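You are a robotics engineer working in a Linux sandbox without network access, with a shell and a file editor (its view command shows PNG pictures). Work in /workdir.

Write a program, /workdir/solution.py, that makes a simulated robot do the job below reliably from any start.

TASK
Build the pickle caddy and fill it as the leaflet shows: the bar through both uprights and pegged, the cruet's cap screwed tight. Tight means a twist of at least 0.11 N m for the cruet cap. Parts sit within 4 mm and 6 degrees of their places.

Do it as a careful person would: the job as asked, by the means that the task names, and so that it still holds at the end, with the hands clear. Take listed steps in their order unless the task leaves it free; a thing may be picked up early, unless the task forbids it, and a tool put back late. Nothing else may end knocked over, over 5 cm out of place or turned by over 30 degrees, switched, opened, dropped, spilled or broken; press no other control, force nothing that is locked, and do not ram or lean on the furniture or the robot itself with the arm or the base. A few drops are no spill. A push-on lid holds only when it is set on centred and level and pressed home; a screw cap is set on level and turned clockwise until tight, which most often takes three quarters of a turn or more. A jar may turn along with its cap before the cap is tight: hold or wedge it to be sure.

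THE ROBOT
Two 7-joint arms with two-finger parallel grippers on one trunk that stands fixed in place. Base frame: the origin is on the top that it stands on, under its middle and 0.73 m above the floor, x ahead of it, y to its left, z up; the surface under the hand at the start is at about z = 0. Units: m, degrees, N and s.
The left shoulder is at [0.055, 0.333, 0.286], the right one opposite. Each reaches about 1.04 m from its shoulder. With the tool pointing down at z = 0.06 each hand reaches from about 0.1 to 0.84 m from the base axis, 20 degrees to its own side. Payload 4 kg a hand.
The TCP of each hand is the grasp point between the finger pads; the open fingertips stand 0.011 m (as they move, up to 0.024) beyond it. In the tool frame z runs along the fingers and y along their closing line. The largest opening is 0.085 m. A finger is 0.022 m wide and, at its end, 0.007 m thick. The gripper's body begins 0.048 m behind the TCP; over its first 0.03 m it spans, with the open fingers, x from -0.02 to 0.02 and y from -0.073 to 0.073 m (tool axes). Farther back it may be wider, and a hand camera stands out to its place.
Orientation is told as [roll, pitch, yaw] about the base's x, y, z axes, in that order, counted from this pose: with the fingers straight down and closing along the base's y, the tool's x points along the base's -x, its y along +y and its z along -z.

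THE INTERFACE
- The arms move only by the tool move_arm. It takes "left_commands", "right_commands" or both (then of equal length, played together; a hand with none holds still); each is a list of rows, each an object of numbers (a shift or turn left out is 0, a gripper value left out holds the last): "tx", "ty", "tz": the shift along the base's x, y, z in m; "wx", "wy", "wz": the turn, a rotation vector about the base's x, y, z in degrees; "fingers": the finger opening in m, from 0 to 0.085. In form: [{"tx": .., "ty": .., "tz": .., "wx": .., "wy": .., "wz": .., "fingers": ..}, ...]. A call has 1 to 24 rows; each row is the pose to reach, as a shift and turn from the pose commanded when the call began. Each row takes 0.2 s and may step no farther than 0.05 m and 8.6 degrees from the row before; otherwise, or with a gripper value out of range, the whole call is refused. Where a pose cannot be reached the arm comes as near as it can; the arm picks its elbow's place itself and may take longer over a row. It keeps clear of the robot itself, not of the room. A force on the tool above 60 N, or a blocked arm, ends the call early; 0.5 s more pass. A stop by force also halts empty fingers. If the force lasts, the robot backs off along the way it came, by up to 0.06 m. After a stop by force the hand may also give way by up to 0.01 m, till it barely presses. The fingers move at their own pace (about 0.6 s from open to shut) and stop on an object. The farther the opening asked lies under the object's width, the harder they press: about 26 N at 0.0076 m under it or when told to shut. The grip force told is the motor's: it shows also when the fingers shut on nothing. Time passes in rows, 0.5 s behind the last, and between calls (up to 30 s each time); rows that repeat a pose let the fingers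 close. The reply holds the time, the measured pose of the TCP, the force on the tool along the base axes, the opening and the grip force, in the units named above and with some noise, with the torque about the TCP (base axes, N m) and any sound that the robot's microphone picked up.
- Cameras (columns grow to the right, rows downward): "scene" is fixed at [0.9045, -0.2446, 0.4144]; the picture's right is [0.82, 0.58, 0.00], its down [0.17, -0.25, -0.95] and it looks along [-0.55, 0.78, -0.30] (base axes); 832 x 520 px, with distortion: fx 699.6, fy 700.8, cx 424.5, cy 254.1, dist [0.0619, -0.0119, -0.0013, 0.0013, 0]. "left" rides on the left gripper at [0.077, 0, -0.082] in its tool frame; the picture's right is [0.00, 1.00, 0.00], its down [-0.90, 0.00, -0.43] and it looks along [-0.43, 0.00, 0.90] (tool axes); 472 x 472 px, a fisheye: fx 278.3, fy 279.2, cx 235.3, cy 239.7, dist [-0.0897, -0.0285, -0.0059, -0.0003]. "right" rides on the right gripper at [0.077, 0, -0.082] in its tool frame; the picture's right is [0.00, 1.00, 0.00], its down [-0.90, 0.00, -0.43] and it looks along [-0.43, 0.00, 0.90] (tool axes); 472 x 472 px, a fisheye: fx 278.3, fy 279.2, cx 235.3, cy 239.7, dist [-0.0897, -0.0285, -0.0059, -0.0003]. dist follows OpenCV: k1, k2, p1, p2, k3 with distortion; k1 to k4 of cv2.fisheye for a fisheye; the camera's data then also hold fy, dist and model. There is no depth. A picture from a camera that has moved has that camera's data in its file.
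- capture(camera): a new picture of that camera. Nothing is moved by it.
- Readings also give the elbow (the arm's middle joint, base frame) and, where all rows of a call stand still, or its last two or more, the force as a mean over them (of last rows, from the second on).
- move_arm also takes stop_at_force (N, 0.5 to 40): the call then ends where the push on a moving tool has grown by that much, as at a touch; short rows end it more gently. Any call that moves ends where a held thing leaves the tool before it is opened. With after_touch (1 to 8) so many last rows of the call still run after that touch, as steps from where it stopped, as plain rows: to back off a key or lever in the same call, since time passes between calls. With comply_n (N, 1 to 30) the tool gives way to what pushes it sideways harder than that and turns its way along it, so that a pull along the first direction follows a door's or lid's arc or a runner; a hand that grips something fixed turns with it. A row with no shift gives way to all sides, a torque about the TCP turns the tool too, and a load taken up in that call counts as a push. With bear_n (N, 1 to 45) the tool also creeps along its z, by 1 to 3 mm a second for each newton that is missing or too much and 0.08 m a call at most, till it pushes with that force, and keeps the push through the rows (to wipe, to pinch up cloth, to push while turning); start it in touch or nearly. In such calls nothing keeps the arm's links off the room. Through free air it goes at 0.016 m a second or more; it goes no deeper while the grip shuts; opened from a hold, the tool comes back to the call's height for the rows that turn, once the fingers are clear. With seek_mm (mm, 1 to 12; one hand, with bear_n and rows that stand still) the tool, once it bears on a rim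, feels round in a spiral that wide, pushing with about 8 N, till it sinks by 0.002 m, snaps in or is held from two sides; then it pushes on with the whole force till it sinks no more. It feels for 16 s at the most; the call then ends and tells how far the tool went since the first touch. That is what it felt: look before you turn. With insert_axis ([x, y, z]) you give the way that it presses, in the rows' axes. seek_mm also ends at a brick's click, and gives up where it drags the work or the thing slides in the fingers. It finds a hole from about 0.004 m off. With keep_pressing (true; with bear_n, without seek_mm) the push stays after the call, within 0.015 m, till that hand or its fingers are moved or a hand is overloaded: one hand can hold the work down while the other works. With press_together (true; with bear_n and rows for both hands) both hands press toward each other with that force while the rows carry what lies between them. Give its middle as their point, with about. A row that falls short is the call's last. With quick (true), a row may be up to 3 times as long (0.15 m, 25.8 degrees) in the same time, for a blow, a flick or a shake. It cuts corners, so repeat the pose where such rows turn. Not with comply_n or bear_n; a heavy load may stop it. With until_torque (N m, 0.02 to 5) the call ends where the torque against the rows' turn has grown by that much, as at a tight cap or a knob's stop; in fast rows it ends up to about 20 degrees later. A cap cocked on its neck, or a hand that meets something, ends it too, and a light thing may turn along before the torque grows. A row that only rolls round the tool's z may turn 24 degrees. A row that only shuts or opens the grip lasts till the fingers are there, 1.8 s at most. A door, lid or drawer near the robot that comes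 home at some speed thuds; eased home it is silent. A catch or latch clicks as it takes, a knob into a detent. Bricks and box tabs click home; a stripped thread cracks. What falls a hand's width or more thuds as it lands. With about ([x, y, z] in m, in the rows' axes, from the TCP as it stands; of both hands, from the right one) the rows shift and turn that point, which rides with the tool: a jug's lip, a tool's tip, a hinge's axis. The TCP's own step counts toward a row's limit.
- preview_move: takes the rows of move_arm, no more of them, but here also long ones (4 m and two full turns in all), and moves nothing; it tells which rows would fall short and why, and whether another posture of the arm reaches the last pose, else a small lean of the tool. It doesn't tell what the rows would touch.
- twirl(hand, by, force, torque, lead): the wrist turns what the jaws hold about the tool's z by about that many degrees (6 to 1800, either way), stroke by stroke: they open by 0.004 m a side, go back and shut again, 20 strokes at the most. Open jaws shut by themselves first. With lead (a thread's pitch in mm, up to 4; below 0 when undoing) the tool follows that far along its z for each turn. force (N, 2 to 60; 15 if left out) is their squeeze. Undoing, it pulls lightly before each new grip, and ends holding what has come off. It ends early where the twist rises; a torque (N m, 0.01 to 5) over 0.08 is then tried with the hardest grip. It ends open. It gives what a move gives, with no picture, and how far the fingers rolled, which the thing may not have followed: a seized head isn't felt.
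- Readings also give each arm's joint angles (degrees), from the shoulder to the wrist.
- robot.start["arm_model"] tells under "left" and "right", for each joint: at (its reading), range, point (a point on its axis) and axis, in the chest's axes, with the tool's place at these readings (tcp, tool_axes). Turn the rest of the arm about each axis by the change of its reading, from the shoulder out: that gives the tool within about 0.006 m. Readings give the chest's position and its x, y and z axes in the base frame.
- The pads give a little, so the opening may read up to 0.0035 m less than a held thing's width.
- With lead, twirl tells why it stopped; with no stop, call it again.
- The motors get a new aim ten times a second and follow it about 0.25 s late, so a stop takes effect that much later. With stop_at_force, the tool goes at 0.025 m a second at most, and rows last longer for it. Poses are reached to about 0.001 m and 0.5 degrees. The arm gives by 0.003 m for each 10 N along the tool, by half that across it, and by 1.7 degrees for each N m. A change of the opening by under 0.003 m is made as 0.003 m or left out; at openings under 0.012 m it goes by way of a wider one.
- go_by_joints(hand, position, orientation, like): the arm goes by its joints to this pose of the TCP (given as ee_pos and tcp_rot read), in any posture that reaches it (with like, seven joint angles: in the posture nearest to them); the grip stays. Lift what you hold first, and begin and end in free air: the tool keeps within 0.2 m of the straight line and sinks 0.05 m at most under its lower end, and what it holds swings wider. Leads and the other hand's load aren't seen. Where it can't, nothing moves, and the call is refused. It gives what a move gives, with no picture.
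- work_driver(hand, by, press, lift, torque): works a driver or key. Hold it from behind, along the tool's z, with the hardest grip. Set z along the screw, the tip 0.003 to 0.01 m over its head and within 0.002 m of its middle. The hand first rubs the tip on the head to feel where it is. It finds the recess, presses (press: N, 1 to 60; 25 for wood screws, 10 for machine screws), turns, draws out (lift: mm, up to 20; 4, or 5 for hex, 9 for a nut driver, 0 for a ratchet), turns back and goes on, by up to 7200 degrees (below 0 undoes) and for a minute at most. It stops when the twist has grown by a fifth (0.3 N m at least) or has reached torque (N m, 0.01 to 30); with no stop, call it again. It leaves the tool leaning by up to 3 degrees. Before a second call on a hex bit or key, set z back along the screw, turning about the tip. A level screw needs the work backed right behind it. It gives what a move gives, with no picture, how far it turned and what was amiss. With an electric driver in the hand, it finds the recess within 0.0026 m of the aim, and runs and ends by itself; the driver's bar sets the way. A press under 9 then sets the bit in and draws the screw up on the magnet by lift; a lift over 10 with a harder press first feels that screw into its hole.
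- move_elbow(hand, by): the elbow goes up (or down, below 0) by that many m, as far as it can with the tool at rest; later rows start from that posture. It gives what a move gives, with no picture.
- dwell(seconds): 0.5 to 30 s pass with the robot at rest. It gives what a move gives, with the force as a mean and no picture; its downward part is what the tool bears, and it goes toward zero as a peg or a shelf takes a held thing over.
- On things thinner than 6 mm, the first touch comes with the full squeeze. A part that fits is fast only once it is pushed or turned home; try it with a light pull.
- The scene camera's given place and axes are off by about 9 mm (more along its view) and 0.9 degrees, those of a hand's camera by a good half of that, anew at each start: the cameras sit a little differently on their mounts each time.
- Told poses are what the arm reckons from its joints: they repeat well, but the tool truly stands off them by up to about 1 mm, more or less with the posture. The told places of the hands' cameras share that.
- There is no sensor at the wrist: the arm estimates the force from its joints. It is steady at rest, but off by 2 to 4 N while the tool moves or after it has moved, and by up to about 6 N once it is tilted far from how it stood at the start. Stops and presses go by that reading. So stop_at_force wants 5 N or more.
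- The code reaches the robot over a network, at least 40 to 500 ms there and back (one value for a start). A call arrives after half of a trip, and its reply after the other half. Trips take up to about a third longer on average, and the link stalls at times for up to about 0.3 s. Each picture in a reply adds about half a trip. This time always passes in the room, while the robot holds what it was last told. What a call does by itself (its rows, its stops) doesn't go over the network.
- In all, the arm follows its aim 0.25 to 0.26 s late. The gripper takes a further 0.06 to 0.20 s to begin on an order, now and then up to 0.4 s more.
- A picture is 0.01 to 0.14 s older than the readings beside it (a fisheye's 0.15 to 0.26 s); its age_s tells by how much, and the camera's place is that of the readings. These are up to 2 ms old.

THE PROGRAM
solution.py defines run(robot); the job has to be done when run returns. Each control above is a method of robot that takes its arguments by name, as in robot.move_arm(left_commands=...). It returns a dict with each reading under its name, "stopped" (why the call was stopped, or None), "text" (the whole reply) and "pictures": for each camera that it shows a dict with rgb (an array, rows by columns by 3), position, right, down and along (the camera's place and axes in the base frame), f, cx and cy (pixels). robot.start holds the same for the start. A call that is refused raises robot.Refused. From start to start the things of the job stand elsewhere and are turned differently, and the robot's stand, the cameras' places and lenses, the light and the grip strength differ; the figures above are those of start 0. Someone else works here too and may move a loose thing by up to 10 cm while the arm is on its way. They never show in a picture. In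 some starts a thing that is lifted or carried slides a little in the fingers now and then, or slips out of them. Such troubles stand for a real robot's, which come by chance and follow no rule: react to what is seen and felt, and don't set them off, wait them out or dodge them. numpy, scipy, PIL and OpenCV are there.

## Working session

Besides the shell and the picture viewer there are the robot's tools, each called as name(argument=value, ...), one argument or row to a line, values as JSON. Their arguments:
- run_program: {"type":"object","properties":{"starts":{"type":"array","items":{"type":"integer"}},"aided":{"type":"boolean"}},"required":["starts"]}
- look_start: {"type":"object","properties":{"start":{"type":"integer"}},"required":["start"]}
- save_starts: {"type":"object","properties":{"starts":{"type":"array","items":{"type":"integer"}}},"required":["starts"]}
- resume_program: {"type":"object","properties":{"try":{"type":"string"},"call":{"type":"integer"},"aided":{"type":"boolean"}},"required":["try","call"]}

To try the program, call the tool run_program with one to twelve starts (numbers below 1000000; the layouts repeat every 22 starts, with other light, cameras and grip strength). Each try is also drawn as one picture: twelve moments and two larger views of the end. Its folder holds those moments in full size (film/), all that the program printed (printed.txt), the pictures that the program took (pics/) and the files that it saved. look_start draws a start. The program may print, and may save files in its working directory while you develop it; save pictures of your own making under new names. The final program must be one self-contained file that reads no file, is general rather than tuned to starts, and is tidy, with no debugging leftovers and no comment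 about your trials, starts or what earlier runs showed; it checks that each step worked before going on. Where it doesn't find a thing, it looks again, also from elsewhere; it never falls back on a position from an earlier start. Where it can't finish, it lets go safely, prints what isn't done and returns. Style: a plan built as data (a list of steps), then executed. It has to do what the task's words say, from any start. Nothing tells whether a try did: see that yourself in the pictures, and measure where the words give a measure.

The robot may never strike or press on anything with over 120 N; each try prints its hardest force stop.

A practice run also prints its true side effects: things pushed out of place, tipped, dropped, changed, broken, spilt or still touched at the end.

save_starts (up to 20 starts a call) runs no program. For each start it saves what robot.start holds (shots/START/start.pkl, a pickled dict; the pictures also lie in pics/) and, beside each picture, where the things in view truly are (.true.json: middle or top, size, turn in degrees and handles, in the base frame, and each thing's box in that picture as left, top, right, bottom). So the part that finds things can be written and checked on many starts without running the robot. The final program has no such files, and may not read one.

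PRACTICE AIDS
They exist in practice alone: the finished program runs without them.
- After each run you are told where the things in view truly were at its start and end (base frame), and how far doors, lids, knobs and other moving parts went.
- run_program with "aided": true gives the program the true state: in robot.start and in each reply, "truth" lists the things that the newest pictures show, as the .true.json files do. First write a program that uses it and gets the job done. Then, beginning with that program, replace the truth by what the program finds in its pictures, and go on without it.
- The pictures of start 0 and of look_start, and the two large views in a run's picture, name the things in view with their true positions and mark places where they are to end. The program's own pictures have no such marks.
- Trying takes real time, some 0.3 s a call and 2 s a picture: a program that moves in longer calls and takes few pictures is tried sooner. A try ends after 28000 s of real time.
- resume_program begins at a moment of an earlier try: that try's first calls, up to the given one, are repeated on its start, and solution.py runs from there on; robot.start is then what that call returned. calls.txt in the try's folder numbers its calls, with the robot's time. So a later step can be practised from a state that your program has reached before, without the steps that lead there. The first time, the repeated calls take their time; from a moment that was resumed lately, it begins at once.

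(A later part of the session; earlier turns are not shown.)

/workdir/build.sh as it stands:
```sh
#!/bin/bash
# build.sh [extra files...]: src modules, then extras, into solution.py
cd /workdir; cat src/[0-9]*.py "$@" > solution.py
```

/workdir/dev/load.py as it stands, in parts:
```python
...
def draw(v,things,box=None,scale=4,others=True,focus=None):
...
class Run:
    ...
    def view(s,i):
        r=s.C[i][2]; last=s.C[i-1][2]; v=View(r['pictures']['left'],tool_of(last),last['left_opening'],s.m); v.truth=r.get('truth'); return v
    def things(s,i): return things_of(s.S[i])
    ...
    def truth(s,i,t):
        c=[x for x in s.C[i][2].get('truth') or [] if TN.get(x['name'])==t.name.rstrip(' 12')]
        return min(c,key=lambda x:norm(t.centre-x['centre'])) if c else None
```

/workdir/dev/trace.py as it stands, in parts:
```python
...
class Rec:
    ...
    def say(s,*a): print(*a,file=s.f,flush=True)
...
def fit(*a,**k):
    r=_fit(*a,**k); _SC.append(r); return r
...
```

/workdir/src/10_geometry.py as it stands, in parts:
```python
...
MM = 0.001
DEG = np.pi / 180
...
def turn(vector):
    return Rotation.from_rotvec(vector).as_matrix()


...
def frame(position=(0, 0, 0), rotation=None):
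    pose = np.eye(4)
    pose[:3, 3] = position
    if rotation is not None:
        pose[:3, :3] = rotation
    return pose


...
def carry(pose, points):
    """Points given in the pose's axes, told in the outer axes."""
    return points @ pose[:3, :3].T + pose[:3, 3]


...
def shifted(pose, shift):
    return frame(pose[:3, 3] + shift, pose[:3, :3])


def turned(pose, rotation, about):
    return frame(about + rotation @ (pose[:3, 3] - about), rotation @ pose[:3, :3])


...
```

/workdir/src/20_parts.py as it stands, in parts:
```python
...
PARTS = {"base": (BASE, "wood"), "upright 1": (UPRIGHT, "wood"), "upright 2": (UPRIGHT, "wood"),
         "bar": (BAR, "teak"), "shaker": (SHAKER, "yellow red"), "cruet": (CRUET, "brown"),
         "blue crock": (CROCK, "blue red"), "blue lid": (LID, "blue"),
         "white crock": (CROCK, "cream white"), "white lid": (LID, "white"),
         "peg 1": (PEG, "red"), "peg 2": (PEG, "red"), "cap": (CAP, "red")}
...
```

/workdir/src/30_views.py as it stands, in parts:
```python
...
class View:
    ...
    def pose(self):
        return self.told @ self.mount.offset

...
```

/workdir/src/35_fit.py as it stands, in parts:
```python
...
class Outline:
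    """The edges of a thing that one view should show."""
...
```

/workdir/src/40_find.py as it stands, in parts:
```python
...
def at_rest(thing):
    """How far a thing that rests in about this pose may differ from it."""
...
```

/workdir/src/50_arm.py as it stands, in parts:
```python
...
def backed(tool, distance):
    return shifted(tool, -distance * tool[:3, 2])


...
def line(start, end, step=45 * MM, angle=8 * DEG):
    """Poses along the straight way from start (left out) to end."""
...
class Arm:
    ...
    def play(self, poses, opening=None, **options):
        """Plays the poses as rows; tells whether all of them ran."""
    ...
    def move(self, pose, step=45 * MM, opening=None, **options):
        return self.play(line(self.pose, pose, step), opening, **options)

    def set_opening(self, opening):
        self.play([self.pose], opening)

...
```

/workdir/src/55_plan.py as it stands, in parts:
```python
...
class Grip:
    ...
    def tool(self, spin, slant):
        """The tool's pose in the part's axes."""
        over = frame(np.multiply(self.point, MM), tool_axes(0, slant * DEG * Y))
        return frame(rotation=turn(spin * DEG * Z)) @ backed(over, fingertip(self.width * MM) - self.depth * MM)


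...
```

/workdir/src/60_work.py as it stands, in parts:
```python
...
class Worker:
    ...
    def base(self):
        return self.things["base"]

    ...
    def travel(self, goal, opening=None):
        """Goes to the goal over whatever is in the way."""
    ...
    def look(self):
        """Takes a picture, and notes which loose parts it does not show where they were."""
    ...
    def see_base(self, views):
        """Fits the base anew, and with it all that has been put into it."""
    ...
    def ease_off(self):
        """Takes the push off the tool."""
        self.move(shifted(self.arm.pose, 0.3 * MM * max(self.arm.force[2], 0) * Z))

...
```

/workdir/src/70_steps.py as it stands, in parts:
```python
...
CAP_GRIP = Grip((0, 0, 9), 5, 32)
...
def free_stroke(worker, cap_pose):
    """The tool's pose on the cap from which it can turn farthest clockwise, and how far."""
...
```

```bash
cd /workdir && grep "====" runs/016_start8/log.txt | cut -c1-260; echo; grep "====" runs/015_start8/log.txt | cut -c1-200; echo; cat dev/e4.py dev/e5.py | cut -c1-250; grep -v "capt" runs/014_start8/log.txt | cut -c1-260 | head -50
```

```text
     ==== F [-4.1 -1.8 10.1] [-0.06 -0.17  0.01]
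     ==== [np.float64(0.08), np.float64(0.12), np.float64(0.18), np.float64(0.16), np.float64(0.19), np.float64(0.12)] 0.14166666666666666 [-3.18333333 -1.63333333 14.11666667] [0.3  0.16 0.12]
     ==== (0, 16) 166.0 92.0 rel 74.0 [0.449, 0.621, 0.024] 0 0 z 0.1006 op 0.0312
     ==== F [-3.  -2.   9.7] [-0.17  0.04  0.03]
     ==== [np.float64(0.15), np.float64(0.2), np.float64(0.25), np.float64(0.16), np.float64(0.31), np.float64(0.11)] 0.19666666666666668 [-3.16666667 -2.48333333 16.95      ] [-0.11  0.3   0.11]
     ==== (0, 19) 123.0 49.0 rel 74.0 [0.449, 0.622, 0.024] 0 0 z 0.0987 op 0.032
     ==== F [-1.8 -3.  11.4] [ 0.28  0.24 -0.01]
     ==== [np.float64(0.02), np.float64(0.33), np.float64(0.39), np.float64(0.27), np.float64(0.33), np.float64(0.26)] 0.26666666666666666 [-4.06666667 -2.08333333 15.06666667] [-0.02 -0.06  0.26]
     ==== (2, 16) 77.0 3.0 rel 74.0 [0.449, 0.622, 0.024] 0 2 z 0.104 op 0.0316
     ==== F [-1.8 -1.5 11.2] [-0.11  0.3   0.02]
     ==== [np.float64(0.33), np.float64(0.37), np.float64(0.19), np.float64(0.19), np.float64(0.3), np.float64(0.14)] 0.25333333333333335 [-4.86666667 -0.5        13.95      ] [-0.32 -0.19  0.14]
     ==== (3.5, 16) 35.0 -39.0 rel 74.0 [0.45, 0.622, 0.024] 0 4 z 0.1 op 0.0316
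     ==== F [-3.8  0.6  9.5] [-0.37  0.28  0.06]
     ==== [np.float64(0.11), np.float64(0.23), np.float64(0.33), np.float64(0.18), np.float64(0.35), np.float64(0.22)] 0.2366666666666667 [-5.61666667 -1.51666667 15.36666667] [0.07 0.31 0.22]
     ==== (5, 16) -13.0 -87.0 rel 74.0 [0.453, 0.623, 0.024] 0 6 z 0.1051 op 0.0316
     ==== F [-4.6  0.5  5.7] [-0.1  -0.11  0.  ]
     ==== [np.float64(0.24), np.float64(0.29), np.float64(0.11), np.float64(0.19), np.float64(0.02), np.float64(0.05)] 0.15000000000000002 [-3.63333333 -0.98333333  7.71666667] [0.41 0.12 0.05]
     ==== (5, 8) -72.0 -146.0 rel 74.0 [0.457, 0.626, 0.024] 0 7 z 0.1067 op 0.0316
     ==== F [-2.9 -1.4  8.8] [-0.08  0.29  0.15]
     ==== [np.float64(0.31), np.float64(0.37), np.float64(0.3), np.float64(0.13), np.float64(0.38), np.float64(0.17)] 0.2766666666666666 [-5.23333333 -1.16666667 14.6       ] [-0.07 -0.16  0.17]
     ==== (0, 16) -129.0 157.0 rel 74.0 [0.465, 0.63, 0.024] 0 0 z 0.1028 op 0.0316

     ==== free 143.0 68.0 rel 75.0 [0.451, 0.15, 0.242] Tz 0.02 RT [ 0.21  0.04 -0.49] Fz -0.8 z 0.25 op 0.0312
     ==== held 143.0 68.0 rel 75.0 [0.451, 0.151, 0.242] Tz 0.02 RT [ 0.17 -0.11 -0.58] Fz -2.4 z 0.2502 op 0.0312
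     ==== 4 142.0 68.0 rel 74.0 [0.451, 0.151, 0.242] Tz 0.43 RT [ 0.16 -0.21 -0.83] Fz -1.5 z 0.2501 op 0.0316
     ==== 4 142.0 68.0 rel 74.0 [0.452, 0.151, 0.242] Tz 0.39 RT [ 0.05 -0.12 -0.86] Fz 0.2 z 0.2501 op 0.0316
     ==== 4 142.0 68.0 rel 74.0 [0.451, 0.151, 0.241] Tz 0.28 RT [ 0.23 -0.05 -0.69] Fz 1.2 z 0.2501 op 0.032
     ==== -4 143.0 69.0 rel 74.0 [0.451, 0.151, 0.241] Tz -0.08 RT [ 0.12 -0.07 -0.27] Fz 0.7 z 0.2502 op 0.0316
     ==== -4 143.0 69.0 rel 74.0 [0.451, 0.15, 0.241] Tz -0.05 RT [ 0.2  -0.03 -0.37] Fz 1.5 z 0.2498 op 0.0316
     ==== -4 147.0 69.0 rel 78.0 [0.451, 0.15, 0.241] Tz -0.21 RT [ 0.31 -0.03 -0.22] Fz 1.6 z 0.2499 op 0.0316
     ==== -8 155.0 69.0 rel 86.0 [0.451, 0.151, 0.241] Tz -0.17 RT [ 0.3  -0.08 -0.24] Fz 0.5 z 0.2499 op 0.0316
     ==== -8 163.0 69.0 rel 94.0 [0.451, 0.15, 0.241] Tz -0.05 RT [ 0.23 -0.06 -0.58] Fz 1.0 z 0.25 op 0.0316
     ==== -8 171.0 69.0 rel 102.0 [0.451, 0.151, 0.242] Tz -0.04 RT [ 0.29 -0.06 -0.71] Fz 0.6 z 0.2501 op 0.0316
     ==== -8 179.0 69.0 rel 110.0 [0.451, 0.151, 0.242] Tz 0.07 RT [ 0.28 -0.08 -0.67] Fz -0.4 z 0.2502 op 0.0316
     ==== -8 -173.0 69.0 rel 118.0 [0.451, 0.151, 0.242] Tz -0.14 RT [ 0.26 -0.08 -0.68] Fz 0.2 z 0.2502 op 0.0316
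     ==== -8 -165.0 69.0 rel 126.0 [0.451, 0.151, 0.241] Tz 0.02 RT [ 0.21 -0.17 -0.64] Fz 3.2 z 0.2499 op 0.0316
     ==== 8 -173.0 69.0 rel 118.0 [0.451, 0.151, 0.242] Tz -0.01 RT [ 0.21 -0.11 -0.6 ] Fz 2.0 z 0.2502 op 0.0316
     ==== 8 179.0 69.0 rel 110.0 [0.451, 0.151, 0.242] Tz -0.01 RT [ 0.21 -0.07 -0.61] Fz 1.5 z 0.2502 op 0.0316
     ==== 8 171.0 69.0 rel 102.0 [0.451, 0.151, 0.242] Tz 0.02 RT [ 0.32 -0.1  -0.47] Fz -0.2 z 0.2502 op 0.0316
     ==== 8 163.0 69.0 rel 94.0 [0.451, 0.151, 0.242] Tz 0.05 RT [ 0.3  -0.05 -0.46] Fz 0.5 z 0.2501 op 0.0316
     ==== 8 155.0 68.0 rel 87.0 [0.451, 0.15, 0.241] Tz 0.2 RT [ 0.31 -0.1  -0.57] Fz 1.8 z 0.25 op 0.0316
     ==== 8 147.0 68.0 rel 79.0 [0.451, 0.15, 0.241] Tz 0.16 RT [ 0.24 -0.05 -0.54] Fz 0.7 z 0.25 op 0.0316
     ==== 4 143.0 68.0 rel 75.0 [0.451, 0.151, 0.241] Tz 0.16 RT [ 0.21 -0.06 -0.66] Fz 0.9 z 0.2499 op 0.0316
     ==== 4 142.0 68.0 rel 74.0 [0.451, 0.15, 0.241] Tz 0.24 RT [ 0.15 -0.02 -0.75] Fz 1.7 z 0.25 op 0.0316
     ==== undo -127.0 69.0 rel 164.0 [0.451, 0.151, 0.242] Tz -0.02 RT [ 0.1  -0.23 -0.56] Fz 0.7 z 0.2513 op 0.0472
     ==== 0.06 160.0 69.0 rel 91.0 [0.451, 0.15, 0.241] Tz 0.02 RT [ 0.34 -0.18 -0.5 ] Fz 1.8 z 0.2509 op 0.0472
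     ==== 0.1 156.0 69.0 rel 87.0 [0.451, 0.151, 0.241] Tz 0.02 RT [ 0.21 -0.08 -0.51] Fz 1.9 z 0.2502 op 0.048
     ==== 0.15 143.0 69.0 rel 74.0 [0.451, 0.15, 0.241] Tz -0.04 RT [ 0.21 -0.1  -0.5 ] Fz 0.4 z 0.2502 op 0.0476
     ==== 0.2 143.0 69.0 rel 74.0 [0.451, 0.151, 0.241] Tz 0.0 RT [ 0.15 -0.16 -0.5 ] Fz 0.1 z 0.25 op 0.0472
     ==== 0.3 143.0 69.0 rel 74.0 [0.451, 0.151, 0.241] Tz -0.12 RT [ 0.22 -0.24 -0.51] Fz -0.5 z 0.25 op 0.0476

def run(robot):
    robot=Rec(robot); say=robot.say; A=Arm(robot,'left'); R=Arm(robot,'right'); m=Mount()
    R.move(frame((0.45,0.05,0.30),tool_axes(-90*DEG)))
    R.move(frame((0.45,0.10,0.20),tool_axes(-90*DEG,(90*DEG,0,0))))
    TT={}
    def look(c='left'):
        r=robot.capture(camera=c)
        for t in r['truth']: TT[t['name'],round(t['centre'][1],1) if t['name'] in('caddy upright','locking peg') else 0]=t
        if c=='left': return View(r['pictures'][c],A.pose,A.opening,m)
    def tr(n,k=0): return [t for (a,b),t in sorted(TT.items()) if a==n][k]
    def go(p,yaw,**k): A.move(frame(p,tool_axes(yaw*DEG)),**k)
    def at(p,**k): A.move(frame(p,A.pose[:3,:3]),**k)
    def up(z,**k): at((*A.pose[:2,3],z),**k)
    def thing(n,t):
        s,p=PARTS[n]; Q=turn(Z*t['yaw']*DEG); return Thing(n,s,p,frame(np.array(t['centre'])-Q@s.middle,Q))
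    go((0.35,0.5,0.3),-80); go((0.35,0.45,0.28),-160); look(); go((0.35,0.8,0.28),-160); look()
    base=thing('base',tr('caddy base')); V=[]
    for yaw in(-250,-150,-50):
        Q=tool_axes(yaw*DEG); A.move(frame(np.r_[base.centre[:2],0.22]-0.05*Q[:,0],Q)); V.append(look())
    say('base',fit(base,V,Belief(base.pose,(20,20,0.01),(0.01,0.01,10)),(),(14,10,7,5,3,2,2),m),base.centre,m.offset[:3,3])
    go((0.35,0.5,0.28),-130)
    def pick(n,t,z,w,yaw):
        th=thing(n,t); c=th.centre
        go((c[0],c[1],0.27),yaw,opening=w+0.02); up(z+0.07); v=look()
        say(n,'fit',fit(th,[v],Belief(th.pose,(3,3,0.01),(0.01,0.01,2))),(th.centre-c)*1000); c=th.centre
        at((c[0],c[1],z)); A.set_opening(max(0,w-0.009)); v=look()
        say(n,'gripped',fit(th,[v],Belief(th.pose,(3,3,0.3),(0.3,0.3,2))),(th.centre-c)*1000,local(A.pose,th.centre)*1000)
        grip=inverse(A.pose)@th.pose
        up(z+0.03,step=0.01); up(0.3,step=0.03)
        return th,grip
    def put(th,grip,goal,entry,yaw,host,w):
        go((*goal[:2,3],0.3),yaw)
        def aim(dz):
            held=A.pose@grip
            Q=swing(held[:3,2],goal[:3,2]) if th.solid.round else goal[:3,:3]@held[:3,:3].T
            return frame(goal[:3,3]+dz*Z,Q@held[:3,:3])@inverse(grip)
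        A.move(aim(entry+0.006),step=0.03)
        for k in range(2):
            v=look(); th.pose=A.pose@grip; h0=host.pose.copy(); c0=th.centre
            s1=fit(th,[v],Belief(th.pose,(2,2,1),(0.5,1,0.5),A.pose[:3,:3])); s2=fit(host,[v],Belief(h0,(1,1,0.01),(0.01,0.01,0.5)),[th])
            goal=host.pose@inverse(h0)@goal; grip=inverse(A.pose)@th.pose
            say(th.name,'hover',round(s1,2),round(s2,2),'held moved',np.round((th.centre-c0)@A.pose[:3,:3]*1000,2),'tilt',tilt_of(th.pose)/DEG,'host',np.round((host.pose-h0)[:3,3]*1000,2))
            A.move(aim(entry+0.003))
        A.move(aim(-0.006),step=0.002,stop_at_force=7)
        say(th.name,'foot z',((A.pose@grip)[:3,3]-goal[:3,3])*1000)
        if (A.pose@grip)[2,3]-goal[2,3]>entry-0.003 and entry>0.008:
            A.play([A.pose]*3,bear_n=10,seek_mm=4); say(th.name,'after seek',((A.pose@grip)[:3,3]-goal[:3,3])*1000)
        th.pose=A.pose@grip
        return th
    def release(w):
        A.set_opening(w+0.008); look(); up(0.3)
    well=lambda n: base.pose@frame(np.array(WELLS[n])[[0,1,3]]*MM)
    cr,g=pick('cruet',tr('soy cruet'),0.066,0.046,-160); put(cr,g,well('cruet'),0.016,-100,base,0.046); release(0.046)
    cap,g=pick('cap',tr('cruet cap'),0.041,0.032,-160)
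    go((0.45,0.25,0.33),-180); go((0.45,0.13,0.27),-180); look('right'); up(0.30); look('right'); up(0.36); look('right'); go((0.45,0.3,0.36),-180)
    put(cap,g,frame(cr.pose[:3,3]+Z*0.064),0.0079+0.004,-60,cr,0.032)
    look(); robot.dwell(seconds=0.5)
    for stroke in range(7):
        p0=A.pose.copy(); say('stroke',stroke)
        for k in range(3):
            A.play([frame(A.pose[:3,3],turn(-Z*a*DEG)@A.pose[:3,:3]) for a in (8,16,24,32,40,40,40)],bear_n=15,until_torque=0.2)
            if A.stopped: break
        st=A.stopped; look()
        if st and stroke>0: break
        A.set_opening(0.042); A.move(frame(A.pose[:3,3],p0[:3,:3])); A.set_opening(0.02)
    release(0.032); look()
    go((0.36,0.45,0.28),-160); look()
    cap=thing('cap',tr('cruet cap')); c=cap.centre
    Q=tool_axes(-147*DEG,np.cross(Z,level(33*DEG))*20*DEG)
    say('wrist',norm(c-0.309*Q[:,2]-(0.06,0.33,0.286)))
    g=frame(c+Z*0.000-Q[:,2]*0.011,Q)
    A.move(shifted(g,-Q[:,2]*0.07),opening=0.05); look(); A.move(g); A.set_opening(0.024); look()
    A.move(shifted(g,Z*0.1)); look()
    p=frame((0.36,0.39,g[2,3]),Q); A.move(shifted(p,Z*0.1)); A.move(shifted(p,Z*0.01)); A.move(p,step=0.004); A.set_opening(0.05)
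    cap.pose=A.pose@inverse(g)@cap.pose
    up(0.12); c=cap.centre; go((c[0],c[1],0.11),-160); v1=look(); go((c[0],c[1],0.11),-70); v2=look(); go((c[0],c[1],0.07),-160); look()
    go((c[0],c[1],0.036),-160); look(); A.set_opening(0.024); look()
    up(0.3); look()
    go((0.45,0.25,0.33),-180); go((0.45,0.13,0.27),-180); look('right'); up(0.30); look('right'); up(0.36); look('right'); go((0.45,0.3,0.33),-180)
    t=tr('soy cruet')['centre']; go((t[0],t[1],0.3),-60); up(0.14); look(); up(0.125); look()
  #1 move 1  t252 [418.4, 661.4, 102.6] [0.2, 0.2, -60.0] F [-0.1, 0.7, 1.3] T [-0.13, 0.07, -0.02] op42.5 g0 [-25, 38, 27, 95, -21, 50, -58] 
  #3 move 1  t253 [418.7, 661.4, 134.8] [0.2, 0.2, -60.0] F [-0.9, 1.6, 0.9] T [-0.21, -0.12, -0.07] op42.5 g0 [-24, 36, 28, 93, -19, 55, -60] 
  #4 move 1  t254 [419.6, 663.5, 134.8] [-0.3, -0.3, -60.0] F [-1.3, -0.3, 0.1] T [0.14, -0.25, -0.04] op22.2 g0 [-25, 36, 28, 92, -20, 56, -59] 
  #5 move 1  t255 [419.4, 663.6, 128.5] [-0.3, -0.3, -60.0] F [1.3, 0.0, 1.9] T [0.08, 0.21, 0.03] op22.2 g0 [-25, 37, 28, 93, -20, 55, -59] 
  #6 move 9 {'stop_at_force': 7} t257 [419.6, 663.6, 119.7] [-0.4, -0.3, -60.0] F [-0.7, 0.3, 2.9] T [-0.05, -0.03, -0.06] op22.2 g0 [-25, 37, 27, 93, -20, 54, -59] ["stopped in row 9 (left hand): the force on the tool changed by as much as was asked; the comm
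     ==== touch -138.0 148.0 rel 74.0 [0.42, 0.663, 0.094] Tz -0.06 Fz 2.9 z 0.1197 op 0.0222
  #8 move 6 {'bear_n': 25} t260 [419.8, 664.0, 119.5] [-0.2, -0.1, -59.9] F [-2.2, -4.5, 23.2] T [-0.16, 0.62, -0.02] op20.3 g10 [-25, 37, 27, 93, -20, 54, -59] 
     ==== press 25 -138.0 148.0 rel 74.0 [0.42, 0.663, 0.094] Tz -0.02 Fz 23.2 z 0.1195 op 0.0203
  #10 move 11 {'bear_n': 25} t262 [419.6, 662.7, 120.1] [-0.3, -0.1, -93.8] F [1.8, -1.2, 1.2] T [0.09, 0.37, -0.06] op23.0 g1 [-30, 36, 18, 93, -13, 52, -31] ['stops so far: 1, the hardest at 60 N', 'stopped in row 11 (left hand): the force on the tool passed
     ==== 25 -153.0 133.0 rel 74.0 [0.42, 0.664, 0.094] Tz -0.06 Fz 1.2 z 0.1201 op 0.023
  #12 move 11 {'bear_n': 25} t266 [420.2, 664.0, 119.7] [-0.6, 0.1, -141.5] F [-4.1, -4.6, 24.3] T [0.15, 0.45, 0.05] op20.7 g4 [-38, 35, 6, 93, -3, 50, 7] ['stops so far: 1, the hardest at 60 N']
     ==== 25 -155.0 131.0 rel 74.0 [0.421, 0.666, 0.094] Tz 0.05 Fz 24.3 z 0.1197 op 0.0207
  #14 move 1  t267 [419.9, 662.8, 120.7] [-0.3, 0.2, -141.7] F [0.8, -1.0, 1.9] T [0.12, 0.22, 0.05] op21.8 g0 [-38, 35, 6, 93, -4, 50, 8] ['stops so far: 1, the hardest at 60 N', 'stopped in row 1 (left hand): the held thing left the tool; the commanded pose 
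  #15 move 11  t270 [420.7, 665.9, 134.7] [0.0, 0.1, -60.0] F [-1.8, -0.1, 0.2] T [0.02, -0.08, 0.04] op21.8 g0 [-25, 36, 28, 92, -19, 56, -60] ['stops so far: 1, the hardest at 60 N']
  #16 move 1  t270 [420.8, 666.1, 128.4] [-0.1, 0.0, -60.1] F [0.3, 0.6, 3.5] T [0.0, 0.16, 0.08] op21.8 g0 [-25, 37, 27, 92, -20, 55, -59] ['stops so far: 1, the hardest at 60 N']
  #17 move 9 {'stop_at_force': 7} t273 [420.9, 666.5, 120.4] [-0.1, 0.0, -60.1] F [-1.6, 1.3, 3.5] T [-0.14, 0.03, 0.11] op22.2 g0 [-25, 37, 27, 93, -20, 54, -59] ['stops so far: 1, the hardest at 60 N', "stopped in row 9 (left hand): the force on the tool cha
     ==== touch -155.0 131.0 rel 74.0 [0.42, 0.665, 0.094] Tz 0.11 Fz 3.5 z 0.1204 op 0.0222
  #19 move 6 {'bear_n': 40} t275 [422.3, 667.5, 119.3] [-0.1, 0.0, -60.0] F [-6.1, -4.8, 40.5] T [-0.4, 0.64, 0.13] op25.0 g6 [-25, 38, 27, 92, -20, 54, -59] ['stops so far: 1, the hardest at 60 N']
     ==== press 40 -155.0 131.0 rel 74.0 [0.421, 0.665, 0.094] Tz 0.13 Fz 40.5 z 0.1193 op 0.025
  #21 move 11 {'bear_n': 40} t278 [420.9, 664.1, 120.2] [-0.4, 0.3, -107.7] F [-11.0, -14.0, 42.5] T [0.15, 0.4, 0.18] op21.5 g9 [-33, 36, 15, 93, -10, 51, -20] ['stops so far: 1, the hardest at 60 N']
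     ==== 40 -158.0 128.0 rel 74.0 [0.422, 0.669, 0.095] Tz 0.18 Fz 42.5 z 0.1202 op 0.0215
  #23 move 11 {'bear_n': 40} t281 [421.1, 666.4, 73.5] [0.1, 0.3, -156.0] F [-3.3, -0.9, 6.7] T [0.14, -0.31, 0.11] op62.8 g4 [-42, 40, 0, 95, -1, 44, 20] ['stops so far: 1, the hardest at 60 N']
     ==== 40 -167.0 119.0 rel 74.0 [0.422, 0.666, 0.094] Tz 0.11 Fz 6.7 z 0.0735 op 0.0628
  #25 move 2  t283 [420.9, 665.4, 131.0] [-0.1, 0.1, -156.0] F [-0.8, -0.1, 1.1] T [-0.19, -0.11, 0.01] op22.2 g0 [-42, 35, 1, 92, 0, 52, 19] ['stops so far: 1, the hardest at 60 N']
  #26 move 12  t286 [422.4, 666.3, 134.2] [0.2, -0.1, -59.9] F [-1.7, -0.9, 0.6] T [0.22, -0.19, -0.01] op26.5 g0 [-26, 36, 27, 92, -19, 55, -60] ['stops so far: 1, the hardest at 60 N']
  #27 move 1  t286 [422.0, 666.4, 128.7] [0.1, -0.2, -60.1] F [1.8, -0.6, 2.1] T [0.17, 0.36, 0.07] op26.5 g0 [-26, 36, 26, 92, -19, 54, -60] ['stops so far: 1, the hardest at 60 N']
  #28 move 9 {'stop_at_force': 7} t288 [423.1, 667.1, 125.3] [0.1, -0.1, -60.1] F [-0.5, -0.1, 2.4] T [0.02, -0.01, 0.08] op26.5 g0 [-26, 37, 26, 92, -19, 54, -60] ['stops so far: 1, the hardest at 60 N', "stopped in row 5 (left hand): the force on the tool ch
     ==== touch -164.0 121.0 rel 75.0 [0.405, 0.673, 0.097] Tz 0.08 Fz 2.4 z 0.1253 op 0.0265
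  #30 move 6 {'bear_n': 40} t290 [427.3, 667.6, 114.8] [1.8, 0.3, -60.4] F [0.0, -5.3, 31.6] T [0.31, -0.23, 0.06] op35.5 g14 [-26, 37, 26, 94, -20, 50, -59] ['stops so far: 1, the hardest at 60 N']
     ==== press 40 -166.0 120.0 rel 74.0 [0.421, 0.68, 0.096] Tz 0.06 Fz 31.6 z 0.1148 op 0.0355
  #32 move 11 {'bear_n': 40} t292 [428.1, 667.5, 100.1] [1.8, 0.3, -60.5] F [-1.1, -1.9, 5.1] T [0.01, -0.23, 0.14] op32.4 g1 [-26, 39, 25, 95, -21, 48, -58] ['stops so far: 1, the hardest at 60 N', 'stopped in row 5 (left hand): the held thing left the tool; 
     ==== 40 -166.0 119.0 rel 75.0 [0.414, 0.674, 0.095] Tz 0.14 Fz 5.1 z 0.1001 op 0.0324
  #34 move 11 {'bear_n': 40} t294 [433.0, 666.2, 71.5] [0.1, 1.6, -107.7] F [0.7, -12.7, 37.9] T [0.8, 1.14, 0.51] op72.2 g5 [-33, 41, 12, 95, -10, 43, -21] ['stops so far: 1, the hardest at 60 N']
     ==== 40 -171.0 115.0 rel 74.0 [0.408, 0.687, 0.094] Tz 0.51 Fz 37.9 z 0.0715 op 0.0722
  #36 move 2  t296 [428.3, 667.7, 114.8] [1.2, 0.2, -108.5] F [0.7, 0.0, 0.3] T [0.12, 0.16, -0.15] op30.4 g0 [-35, 36, 11, 92, -10, 50, -19] ['stops so far: 1, the hardest at 60 N']
  #37 move 7  t298 [408.0, 686.6, 134.8] [0.4, -0.1, -59.7] F [1.0, -1.4, 1.8] T [0.22, 0.24, -0.04] op16.4 g0 [-29, 36, 26, 91, -18, 55, -58] ['stops so far: 1, the hardest at 60 N']
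  #38 move 1  t298 [409.5, 688.3, 134.4] [0.6, 0.1, -59.9] F [0.2, -0.9, 11.1] T [-0.06, 0.24, -0.03] op16.4 g0 [-29, 36, 26, 91, -18, 55, -58] ['stops so far: 1, the hardest at 60 N']
  #39 move 12 {'stop_at_force': 7} t300 [410.3, 689.0, 133.8] [0.7, 0.1, -60.0] F [0.0, -0.6, 2.2] T [0.07, 0.12, 0.01] op16.4 g0 [-29, 36, 26, 91, -18, 55, -58] ['stops so far: 1, the hardest at 60 N', "stopped in row 4 (left hand): the force on the tool chan
     ==== touch -170.0 116.0 rel 74.0 [0.404, 0.685, 0.094] Tz 0.01 Fz 2.2 z 0.1338 op 0.0164
  #41 move 6 {'bear_n': 40} t302 [412.3, 691.1, 131.3] [0.9, 0.1, -59.9] F [-5.6, -6.2, 40.7] T [-0.35, 0.55, 0.06] op17.9 g5 [-29, 37, 26, 91, -19, 55, -58] ['stops so far: 1, the hardest at 60 N']
     ==== press 40 -170.0 116.0 rel 74.0 [0.405, 0.686, 0.094] Tz 0.06 Fz 40.7 z 0.1313 op 0.0179
  #43 move 11 {'bear_n': 40} t305 [415.0, 691.9, 119.3] [1.7, 0.8, -107.9] F [-1.6, -3.2, 31.7] T [-0.38, -0.14, 0.06] op25.0 g13 [-38, 37, 12, 91, -10, 51, -16] ['stops so far: 1, the hardest at 60 N']
     ==== 40 -175.0 111.0 rel 74.0 [0.411, 0.688, 0.096] Tz 0.06 Fz 31.7 z 0.1193 op 0.025
  #45 move 11 {'bear_n': 40} t307 [415.0, 690.5, 105.2] [0.7, 0.6, -129.6] F [-1.0, -0.3, 5.0] T [-0.08, -0.08, -0.11] op27.3 g12 [-42, 38, 6, 91, -6, 49, 0] ['stops so far: 1, the hardest at 60 N', 'stopped in row 8 (left hand): the held thing left the tool; 
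     ==== 40 -175.0 111.0 rel 74.0 [0.402, 0.686, 0.094] Tz -0.11 Fz 5.0 z 0.1052 op 0.0273
  #47 move 3  t309 [414.5, 690.4, 199.3] [0.7, 0.7, -129.6] F [0.8, -0.6, -0.5] T [0.04, 0.05, -0.04] op16.0 g0 [-41, 31, 7, 84, -5, 63, 0] ['stops so far: 1, the hardest at 60 N']
```

```bash
cd /workdir && head -5 runs/018_start20/calls.txt; tail -3 runs/018_start20/calls.txt; tail -3 runs/017_start20/calls.txt; ls runs/018_start20/pics | head -4; sed -n '505,510p' runs/018_start20/calls.txt; cat dev/e2.py | head -5; grep -l "'free'" dev/*.py
```

```text
1 2.6 s move_arm
2 3.5 s move_arm
3 5.3 s move_arm
4 6.5 s dwell
5 6.6 s capture
601 911.4 s move_arm
602 912.5 s move_arm
603 913.9 s move_arm
287 462.5 s move_arm
288 463.6 s dwell
289 463.8 s capture
327_left.json
327_left.png
330_left.json
330_left.png
505 750.3 s move_arm
506 751.4 s dwell
507 751.6 s capture
508 754.0 s move_arm
509 755.2 s dwell
510 755.3 s capture
def run(robot):
    log=[]; L=H(robot,'left',log); Rr=H(robot,'right',log); T=truth(robot)
    Rr.go([0.45,0.05,0.30],[0,0,-90])
    Rr.go([0.45,0.10,0.20],R=Ro.from_euler('x',90,degrees=True).as_matrix()@rot([0,0,-90]),hold=2)
    # gripper from the side
```

```bash
cd /workdir && cat > dev/x1.py <<'E'

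def _exp(w,R):
    A=w.arm; cap=w.things['cap']
    def tr(n): return [x for x in R.truth if x['name']==n][0]
    def rep(tag):
        w.see_base([w.look()]); a,b=tr('cruet cap'),tr('soy cruet')
        R.say('====',tag,'rel',(a['yaw']-b['yaw'])%360,'cruet',b['yaw'],'tilt',b['tilt'],'base',tr('caddy base')['centre'],tr('caddy base')['yaw'],'op',A.opening)
    start,angle=free_stroke(w,cap.pose)
    def grasp(): return frame(carry(cap.pose,CAP_GRIP.tool(0,0)[:3,3]),start[:3,:3])
    w.travel(backed(grasp(),35*MM),42*MM)
    side=1
    for tilt,N,lean,drag in ((0,14,0,0),(6,14,0,0),(6,14,0,5),(0,14,6,5),(9,14,0,0),(9,8,0,0),(3,14,3,5),(6,10,0,5),(0,14,0,0)):
        rep('before'); w.move(grasp(),10*MM); A.set_opening(24*MM)
        way=side*w.base.pose[:3,1]; side=-side
        foot=w.things['cruet'].pose[:3,3]+9*MM*Z
        p=shifted(turned(A.pose,turn(tilt*DEG*np.cross(Z,way)),foot),lean*MM*way)
        A.move(p,3*MM); A.move(shifted(p,-0.3*MM*N*Z)); z0=A.pose[2,3]
        T=[];F=[]
        for k in range(1,9):
            g=shifted(p@frame(rotation=turn(k*8*DEG*Z)),drag*MM*way*k/8); g[2,3]=A.pose[2,3]
            A.play(line(A.pose,g,angle=4.5*DEG),bear_n=N,insert_axis=[0.,0.,-1.]); T.append(A.torque[2]); F.append(A.force)
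        R.say('====',(tilt,N,lean,drag),np.round(T,2),'mean %.3f'%np.mean(T),np.round(np.mean(F,0),1),'sank %.1f'%((z0-A.pose[2,3])*1000))
        rep('after'); w.ease_off()
        back=turned(A.pose,turn(-tilt*DEG*np.cross(Z,way)),foot); back[:2,3]=grasp()[:2,3]
        A.move(back,3*MM); A.set_opening(42*MM); A.move(grasp())
    rep('end')
E
python3 dev/mkres.py 018_start20 bar bar dev/x1.py
```

```text
call 218
```

resume_program(
  try="018_start20",
  call=507,
  aided=true,
)

```text
start 20: the program ran to its end; ended at 839 s after 77 calls; force stops 0; side effects: caddy cruet is still touched; caddy cap is still touched; picture: runs/019_start20/film.png
truly, at the start (base frame, m): caddy base middle [0.39, 0.65, 0.024], turned 90.0 degrees; white pickle crock middle [0.515, 0.585, 0.038], turned -105.0 degrees; blue pickle crock middle [0.452, 1.022, 0.035], turned -66.0 degrees; soy cruet middle [0.36, 0.328, 0.049], turned -22.0 degrees; chilli shaker middle [0.42, 0.899, 0.052], turned -35.0 degrees; caddy upright middle [0.44, 0.45, 0.085], turned 90.0 degrees; locking peg middle [0.47, 0.36, 0.038], turned 90.0 degrees; caddy upright middle [0.44, 0.85, 0.085], turned 90.0 degrees; locking peg middle [0.47, 0.94, 0.038], turned 90.0 degrees; carrying bar middle [0.266, 0.605, 0.02], turned -86.0 degrees; white crock lid middle [0.495, 0.273, 0.02], turned 0.0 degrees; blue crock lid middle [0.226, 0.939, 0.025], turned 133.0 degrees; cruet cap middle [0.178, 0.372, 0.014], turned 101.0 degrees; pickle caddy leaflet middle [0.089, 0.632, 0.133], turned 92.0 degrees; teal t-shirt middle [0.328, -0.09, 0.022], its own corners (two of the hem, then the upper outer ends) [[0.379, -0.067, 0.003], [0.324, -0.096, 0.002], [0.296, -0.028,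 0.001], [0.372, -0.205, 0.002]], the middle of its top edge [0.283, -0.125, 0.002], 22% lying open; black board middle [0.37, 0.65, 0.015], turned 90.0 degrees
truly, at the end (base frame, m): caddy base middle [0.399, 0.653, 0.024], turned 86.0 degrees; white pickle crock middle [0.432, 0.616, 0.044], turned -100.0 degrees; blue pickle crock middle [0.437, 0.688, 0.044], turned -66.0 degrees; soy cruet middle [0.363, 0.62, 0.055], turned 82.0 degrees; chilli shaker middle [0.366, 0.692, 0.058], turned -56.0 degrees; caddy upright middle [0.394, 0.565, 0.091], turned 86.0 degrees; locking peg middle [0.47, 0.36, 0.038], turned 90.0 degrees; caddy upright middle [0.405, 0.741, 0.091], turned 87.0 degrees; locking peg middle [0.47, 0.94, 0.038], turned 90.0 degrees; carrying bar middle [0.266, 0.605, 0.02], turned -86.0 degrees; white crock lid middle [0.433, 0.616, 0.077], turned 75.0 degrees; blue crock lid middle [0.437, 0.688, 0.077], turned 124.0 degrees; cruet cap middle [0.363, 0.619, 0.094], turned -154.0 degrees; black board middle [0.37, 0.65, 0.015], turned 90.0 degrees; pickle caddy leaflet middle [0.089, 0.632, 0.133], turned 92.0 degrees; teal t-shirt middle [0.328, -0.09, 0.022], its own corners (two of the hem, then the upper outer ends) [[0.379, -0.067, 0.003], [0.324, -0.096, 0.002], [0.296, -0.028, 0.001], [0.372, -0.205, 0.002]], the middle of its top edge [0.283, -0.125, 0.002], 22% lying open
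    try: _main(robot)
         ~~~~~^^^^^^^
  File "solution.py", line 1844, in _main
    if '_exp' in globals(): return _exp(w,robot)
                                   ~~~~^^^^^^^^^
  File "solution.py", line 1871, in _exp
    rep('after'); w.ease_off()
    ~~~^^^^^^^^^
  File "solution.py", line 1854, in rep
    w.see_base([w.look()]); a,b=tr('cruet cap'),tr('soy cruet')
    ~~~~~~~~~~^^^^^^^^^^^^
  File "solution.py", line 1801, in g
    r=f(w,*a,**k)
  File "solution.py", line 1267, in see_base
    raise Trouble("the base is not to be seen")
<run_path>.Trouble: the base is not to be seen
```

```bash
cd /workdir; ls runs | tail -3; grep "====\|TROUBLE" runs/019_start20/log.txt | cut -c1-220; tail -32 runs/019_start20/log.txt | sed -E 's/ \(-?[0-9]+( -?[0-9]+){6}\)//' | cut -c1-170 | head -18
```

```text
017_start8
018_start20
019_start20
==== before rel 124.0 cruet -68.0 tilt 0 base [0.393, 0.651, 0.024] 90.0 op 0.0416
==== (0, 14, 0, 0) [ 0.05 -0.04  0.    0.15  0.31  0.23  0.25  0.25] mean 0.150 [-0.   0.2 13.5] sank 0.5
==== after rel 124.0 cruet -132.0 tilt 0 base [0.393, 0.651, 0.024] 90.0 op 0.0312
==== before rel 124.0 cruet -132.0 tilt 0 base [0.393, 0.651, 0.024] 90.0 op 0.0424
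==== (6, 14, 0, 0) [ 0.08 -0.08  0.11  0.15  0.04  0.32 -0.03  0.14] mean 0.091 [-5.   0.2 13.6] sank 1.3
==== after rel 124.0 cruet 168.0 tilt 5 base [0.394, 0.651, 0.024] 90.0 op 0.0316
==== before rel 124.0 cruet 168.0 tilt 0 base [0.394, 0.651, 0.024] 90.0 op 0.0424
==== (6, 14, 0, 5) [0.12 0.04 0.1  0.1  0.17 0.24 0.17 0.16] mean 0.138 [ 6.4  2.5 13.2] sank 2.6
==== after rel 125.0 cruet 120.0 tilt 10 base [0.392, 0.65, 0.024] 89.0 op 0.0324
==== before rel 124.0 cruet 119.0 tilt 0 base [0.389, 0.649, 0.024] 89.0 op 0.0424
==== (0, 14, 6, 5) [ 0.1   0.06 -0.04  0.12  0.22  0.17  0.14  0.12] mean 0.111 [-7.4 -3.1 12.7] sank 6.9
!!!! TROUBLE the base is not to be seen
  #67 move 1  t829 (357.3 613.4 107.6) (0.3 -0.1 -19.4) F(-8.3 -2.8 13.3) T(-0.06 -0.17 0.07) op31.6 
  #68 move 2 bear_n=14 t830 (359.2 612.3 105.8) (0.3 0.4 -27.6) F(-7.7 -1.7 11.9) T(-0.38 -0.20 0.10) op32.0 
  #69 move 2 bear_n=14 t831 (359.6 611.9 104.6) (-0.3 -0.3 -36.0) F(-5.3 -5.1 10.9) T(-0.27 0.00 0.06) op32.0 
  #70 move 2 bear_n=14 t832 (359.1 611.7 103.0) (0.0 0.3 -43.6) F(-5.6 -5.1 11.6) T(-0.43 0.08 -0.04) op31.6 
  #71 move 2 bear_n=14 t834 (360.3 614.0 101.8) (0.4 0.2 -51.7) F(-6.9 -5.1 12.2) T(-0.23 -0.04 0.12) op31.6 
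  #72 move 2 bear_n=14 t835 (360.4 613.8 101.5) (0.1 0.7 -59.4) F(-9.1 -5.2 15.0) T(-0.16 0.00 0.22) op31.6 
  #73 move 2 bear_n=14 t836 (361.4 614.2 101.3) (0.0 0.4 -67.6) F(-10.6 -3.2 13.8) T(-0.01 0.14 0.17) op31.6 
  #74 move 2 bear_n=14 t837 (364.3 614.9 100.8) (0.3 0.4 -75.9) F(-7.5 -0.8 11.6) T(-0.07 -0.14 0.14) op31.6 
  #75 move 2 bear_n=14 t838 (363.7 614.0 100.7) (0.2 0.7 -83.6) F(-6.1 1.4 14.4) T(-0.13 0.04 0.12) op31.6 
==== (0, 14, 6, 5) [ 0.1   0.06 -0.04  0.12  0.22  0.17  0.14  0.12] mean 0.111 [-7.4 -3.1 12.7] sank 6.9
  #76 dwel 0 second=0.5 t839 (363.8 614.1 100.6) (0.2 0.7 -83.9) F(-6.8 1.6 12.9) T(-0.11 0.08 0.05) op31.6 
  #77 capt
!!!! TROUBLE the base is not to be seen
Traceback (most recent call last):
  File "solution.py", line 1836, in run
    try: _main(robot)
         ~~~~~^^^^^^^
  File "solution.py", line 1844, in _main
```

```bash
cd /workdir && cat > dev/x1.py <<'E'

def _exp(w,R):
    A=w.arm; cap=w.things['cap']
    def tr(n): return [x for x in R.truth if x['name']==n][0]
    def rep(tag,see=False):
        v=w.look()
        if see: w.see_base([v])
        a,b=tr('cruet cap'),tr('soy cruet')
        R.say('====',tag,'rel',(a['yaw']-b['yaw'])%360,'cruet',b['yaw'],'tilt',b['tilt'],'base',tr('caddy base')['centre'],tr('caddy base')['yaw'],'op',A.opening)
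    start,angle=free_stroke(w,cap.pose)
    def grasp(a=0): return frame(carry(cap.pose,CAP_GRIP.tool(0,0)[:3,3]),start[:3,:3]@turn(a*DEG*Z))
    w.travel(backed(grasp(),35*MM),42*MM)
    def stroke(a0,a,N,tilt=0):
        A.set_opening(42*MM); w.move(grasp(a0),10*MM); A.set_opening(24*MM)
        foot=w.things['cruet'].pose[:3,3]+9*MM*Z
        p=turned(A.pose,turn(tilt*DEG*Y),foot)
        A.move(shifted(p,-0.3*MM*N*Z)); z0=A.pose[2,3]
        g=p@frame(rotation=turn(a*DEG*Z)); g[2,3]=A.pose[2,3]
        A.play([A.pose]*3+line(A.pose,g),bear_n=N,insert_axis=[0.,0.,-1.])
        R.say('====',(a,N,tilt),'Tz',A.torque[2],A.force,'sank %.1f'%((z0-A.pose[2,3])*1000)); rep('after'); w.ease_off()
    rep('before',True)
    for tilt in (0,5):
        stroke(70,-70,15,0)
        for N in (5,7,9,11,13,15): stroke(0,45,N,tilt)
    A.set_opening(42*MM); w.move(backed(A.pose,0.05))
E
python3 dev/mkres.py 018_start20 bar bar dev/x1.py
cat > dev/a1.py <<'E'
from load import *
R=Run('019_start20')
ims=[]
for i in (77,):
    v=R.view(i); T=R.things(i)
    ims.append(draw(v,[t for k,t in T.items() if k in PARTS],scale=2))
    b=T['base']; print(fit(b,[v],at_rest(b),[t for t in T.values() if t is not b],(7,4,2.5,2)),b.centre,R.truth(i,b),len(Outline(v,b,[t for t in T.values() if t is not b])))
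cv2.imwrite('/tmp/a.png',np.hstack(ims)[...,::-1])
E
cd dev && python3 a1.py
```

```text
call 218
0.049799120180600995 [0.38786462 0.64994221 0.02399557] {'name': 'caddy base', 'centre': [0.399, 0.653, 0.024], 'size': [0.21, 0.15, 0.024], 'yaw': 86.0, 'tilt': 0, 'foot_top_z': [0.012, 0.036]} 263
```

resume_program(
  try="018_start20",
  call=507,
  aided=true,
)

```text
start 20: the program ran to its end; ended at 902 s after 117 calls; force stops 0; side effects: none; picture: runs/020_start20/film.png
truly, at the start (base frame, m): caddy base middle [0.39, 0.65, 0.024], turned 90.0 degrees; white pickle crock middle [0.515, 0.585, 0.038], turned -105.0 degrees; blue pickle crock middle [0.452, 1.022, 0.035], turned -66.0 degrees; soy cruet middle [0.36, 0.328, 0.049], turned -22.0 degrees; chilli shaker middle [0.42, 0.899, 0.052], turned -35.0 degrees; caddy upright middle [0.44, 0.45, 0.085], turned 90.0 degrees; locking peg middle [0.47, 0.36, 0.038], turned 90.0 degrees; caddy upright middle [0.44, 0.85, 0.085], turned 90.0 degrees; locking peg middle [0.47, 0.94, 0.038], turned 90.0 degrees; carrying bar middle [0.266, 0.605, 0.02], turned -86.0 degrees; white crock lid middle [0.495, 0.273, 0.02], turned 0.0 degrees; blue crock lid middle [0.226, 0.939, 0.025], turned 133.0 degrees; cruet cap middle [0.178, 0.372, 0.014], turned 101.0 degrees; pickle caddy leaflet middle [0.089, 0.632, 0.133], turned 92.0 degrees; teal t-shirt middle [0.328, -0.09, 0.022], its own corners (two of the hem, then the upper outer ends) [[0.379, -0.067, 0.003], [0.324, -0.096, 0.002], [0.296, -0.028, 0.001], [0.372, -0.205, 0.002]], the middle of its top edge [0.283, -0.125, 0.002], 22% lying open; black board middle [0.37, 0.65, 0.015], turned 90.0 degrees
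truly, at the end (base frame, m): caddy base middle [0.394, 0.651, 0.024], turned 90.0 degrees; white pickle crock middle [0.429, 0.616, 0.044], turned -97.0 degrees; blue pickle crock middle [0.429, 0.688, 0.044], turned -63.0 degrees; soy cruet middle [0.357, 0.616, 0.055], turned -55.0 degrees; chilli shaker middle [0.358, 0.688, 0.058], turned -53.0 degrees; caddy upright middle [0.394, 0.563, 0.091], turned 90.0 degrees; locking peg middle [0.47, 0.36, 0.038], turned 90.0 degrees; caddy upright middle [0.394, 0.74, 0.091], turned 90.0 degrees; locking peg middle [0.47, 0.94, 0.038], turned 90.0 degrees; carrying bar middle [0.266, 0.605, 0.02], turned -86.0 degrees; white crock lid middle [0.429, 0.616, 0.077], turned 78.0 degrees; blue crock lid middle [0.43, 0.689, 0.077], turned 128.0 degrees; cruet cap middle [0.357, 0.616, 0.094], turned 69.0 degrees; black board middle [0.37, 0.65, 0.015], turned 90.0 degrees; pickle caddy leaflet middle [0.089, 0.632, 0.133], turned 92.0 degrees; teal t-shirt middle [0.328, -0.09, 0.022], its own corners (two of the hem, then the upper outer ends) [[0.379, -0.067, 0.003], [0.324, -0.096, 0.002], [0.296, -0.028, 0.001], [0.372, -0.205, 0.002]], the middle of its top edge [0.283, -0.125, 0.002], 22% lying open
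```

```bash
cd /workdir && grep "====\|TROUBLE" runs/020_start20/log.txt | cut -c1-120 | paste - - 
```

```text
==== before rel 124.0 cruet -68.0 tilt 0 base [0.393, 0.651, 0.024] 90.0 op 0.0416	==== (-70, 15, 0) Tz -0.29 [-1.3 -1.3 15.6] sank 2.8
==== after rel 125.0 cruet -10.0 tilt 0 base [0.393, 0.651, 0.024] 90.0 op 0.0316	==== (45, 5, 0) Tz 0.05 [-1.3  0.   5.6] sank 0.0
==== after rel 124.0 cruet -54.0 tilt 0 base [0.393, 0.651, 0.024] 90.0 op 0.0316	==== (45, 7, 0) Tz 0.05 [0.1 0.7 6.8] sank 0.5
==== after rel 124.0 cruet -99.0 tilt 0 base [0.393, 0.651, 0.024] 90.0 op 0.032	==== (45, 9, 0) Tz -0.07 [-2.9  0.  10.5] sank 0.2
==== after rel 124.0 cruet -143.0 tilt 0 base [0.393, 0.651, 0.024] 90.0 op 0.0316	==== (45, 11, 0) Tz 0.18 [-0.4 -0.3 10.5] sank 0.6
==== after rel 124.0 cruet 173.0 tilt 0 base [0.393, 0.651, 0.024] 90.0 op 0.032	==== (45, 13, 0) Tz -0.04 [-0.4  1.1 15.8] sank 0.2
==== after rel 124.0 cruet 127.0 tilt 0 base [0.393, 0.651, 0.024] 90.0 op 0.0316	==== (45, 15, 0) Tz 0.14 [ 0.6  2.7 15.2] sank 3.1
==== after rel 124.0 cruet 95.0 tilt 0 base [0.393, 0.651, 0.024] 90.0 op 0.0312	==== (-70, 15, 0) Tz -0.14 [ 1.1  2.5 16. ] sank 0.8
==== after rel 124.0 cruet 166.0 tilt 0 base [0.393, 0.651, 0.024] 90.0 op 0.0316	==== (45, 5, 5) Tz -0.12 [0.  2.1 4.8] sank 0.2
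==== after rel 124.0 cruet 122.0 tilt 3 base [0.393, 0.651, 0.024] 90.0 op 0.0316	==== (45, 7, 5) Tz -0.04 [-1.9  1.5  6.5] sank 0.2
==== after rel 124.0 cruet 77.0 tilt 5 base [0.393, 0.651, 0.024] 90.0 op 0.032	==== (45, 9, 5) Tz 0.14 [-3.8 -0.6  7.5] sank 0.3
==== after rel 123.0 cruet 36.0 tilt 4 base [0.393, 0.651, 0.024] 90.0 op 0.0316	==== (45, 11, 5) Tz 0.17 [-3.9 -2.9  9.9] sank 2.0
==== after rel 124.0 cruet 5.0 tilt 3 base [0.393, 0.651, 0.024] 90.0 op 0.0312	==== (45, 13, 5) Tz -0.06 [-2.7 -2.9 13. ] sank 2.3
==== after rel 124.0 cruet -24.0 tilt 4 base [0.394, 0.651, 0.024] 90.0 op 0.0316	==== (45, 15, 5) Tz 0.1 [-5.  -2.9 18.5] sank 2.7
==== after rel 124.0 cruet -55.0 tilt 4 base [0.394, 0.651, 0.024] 90.0 op 0.0316	
```

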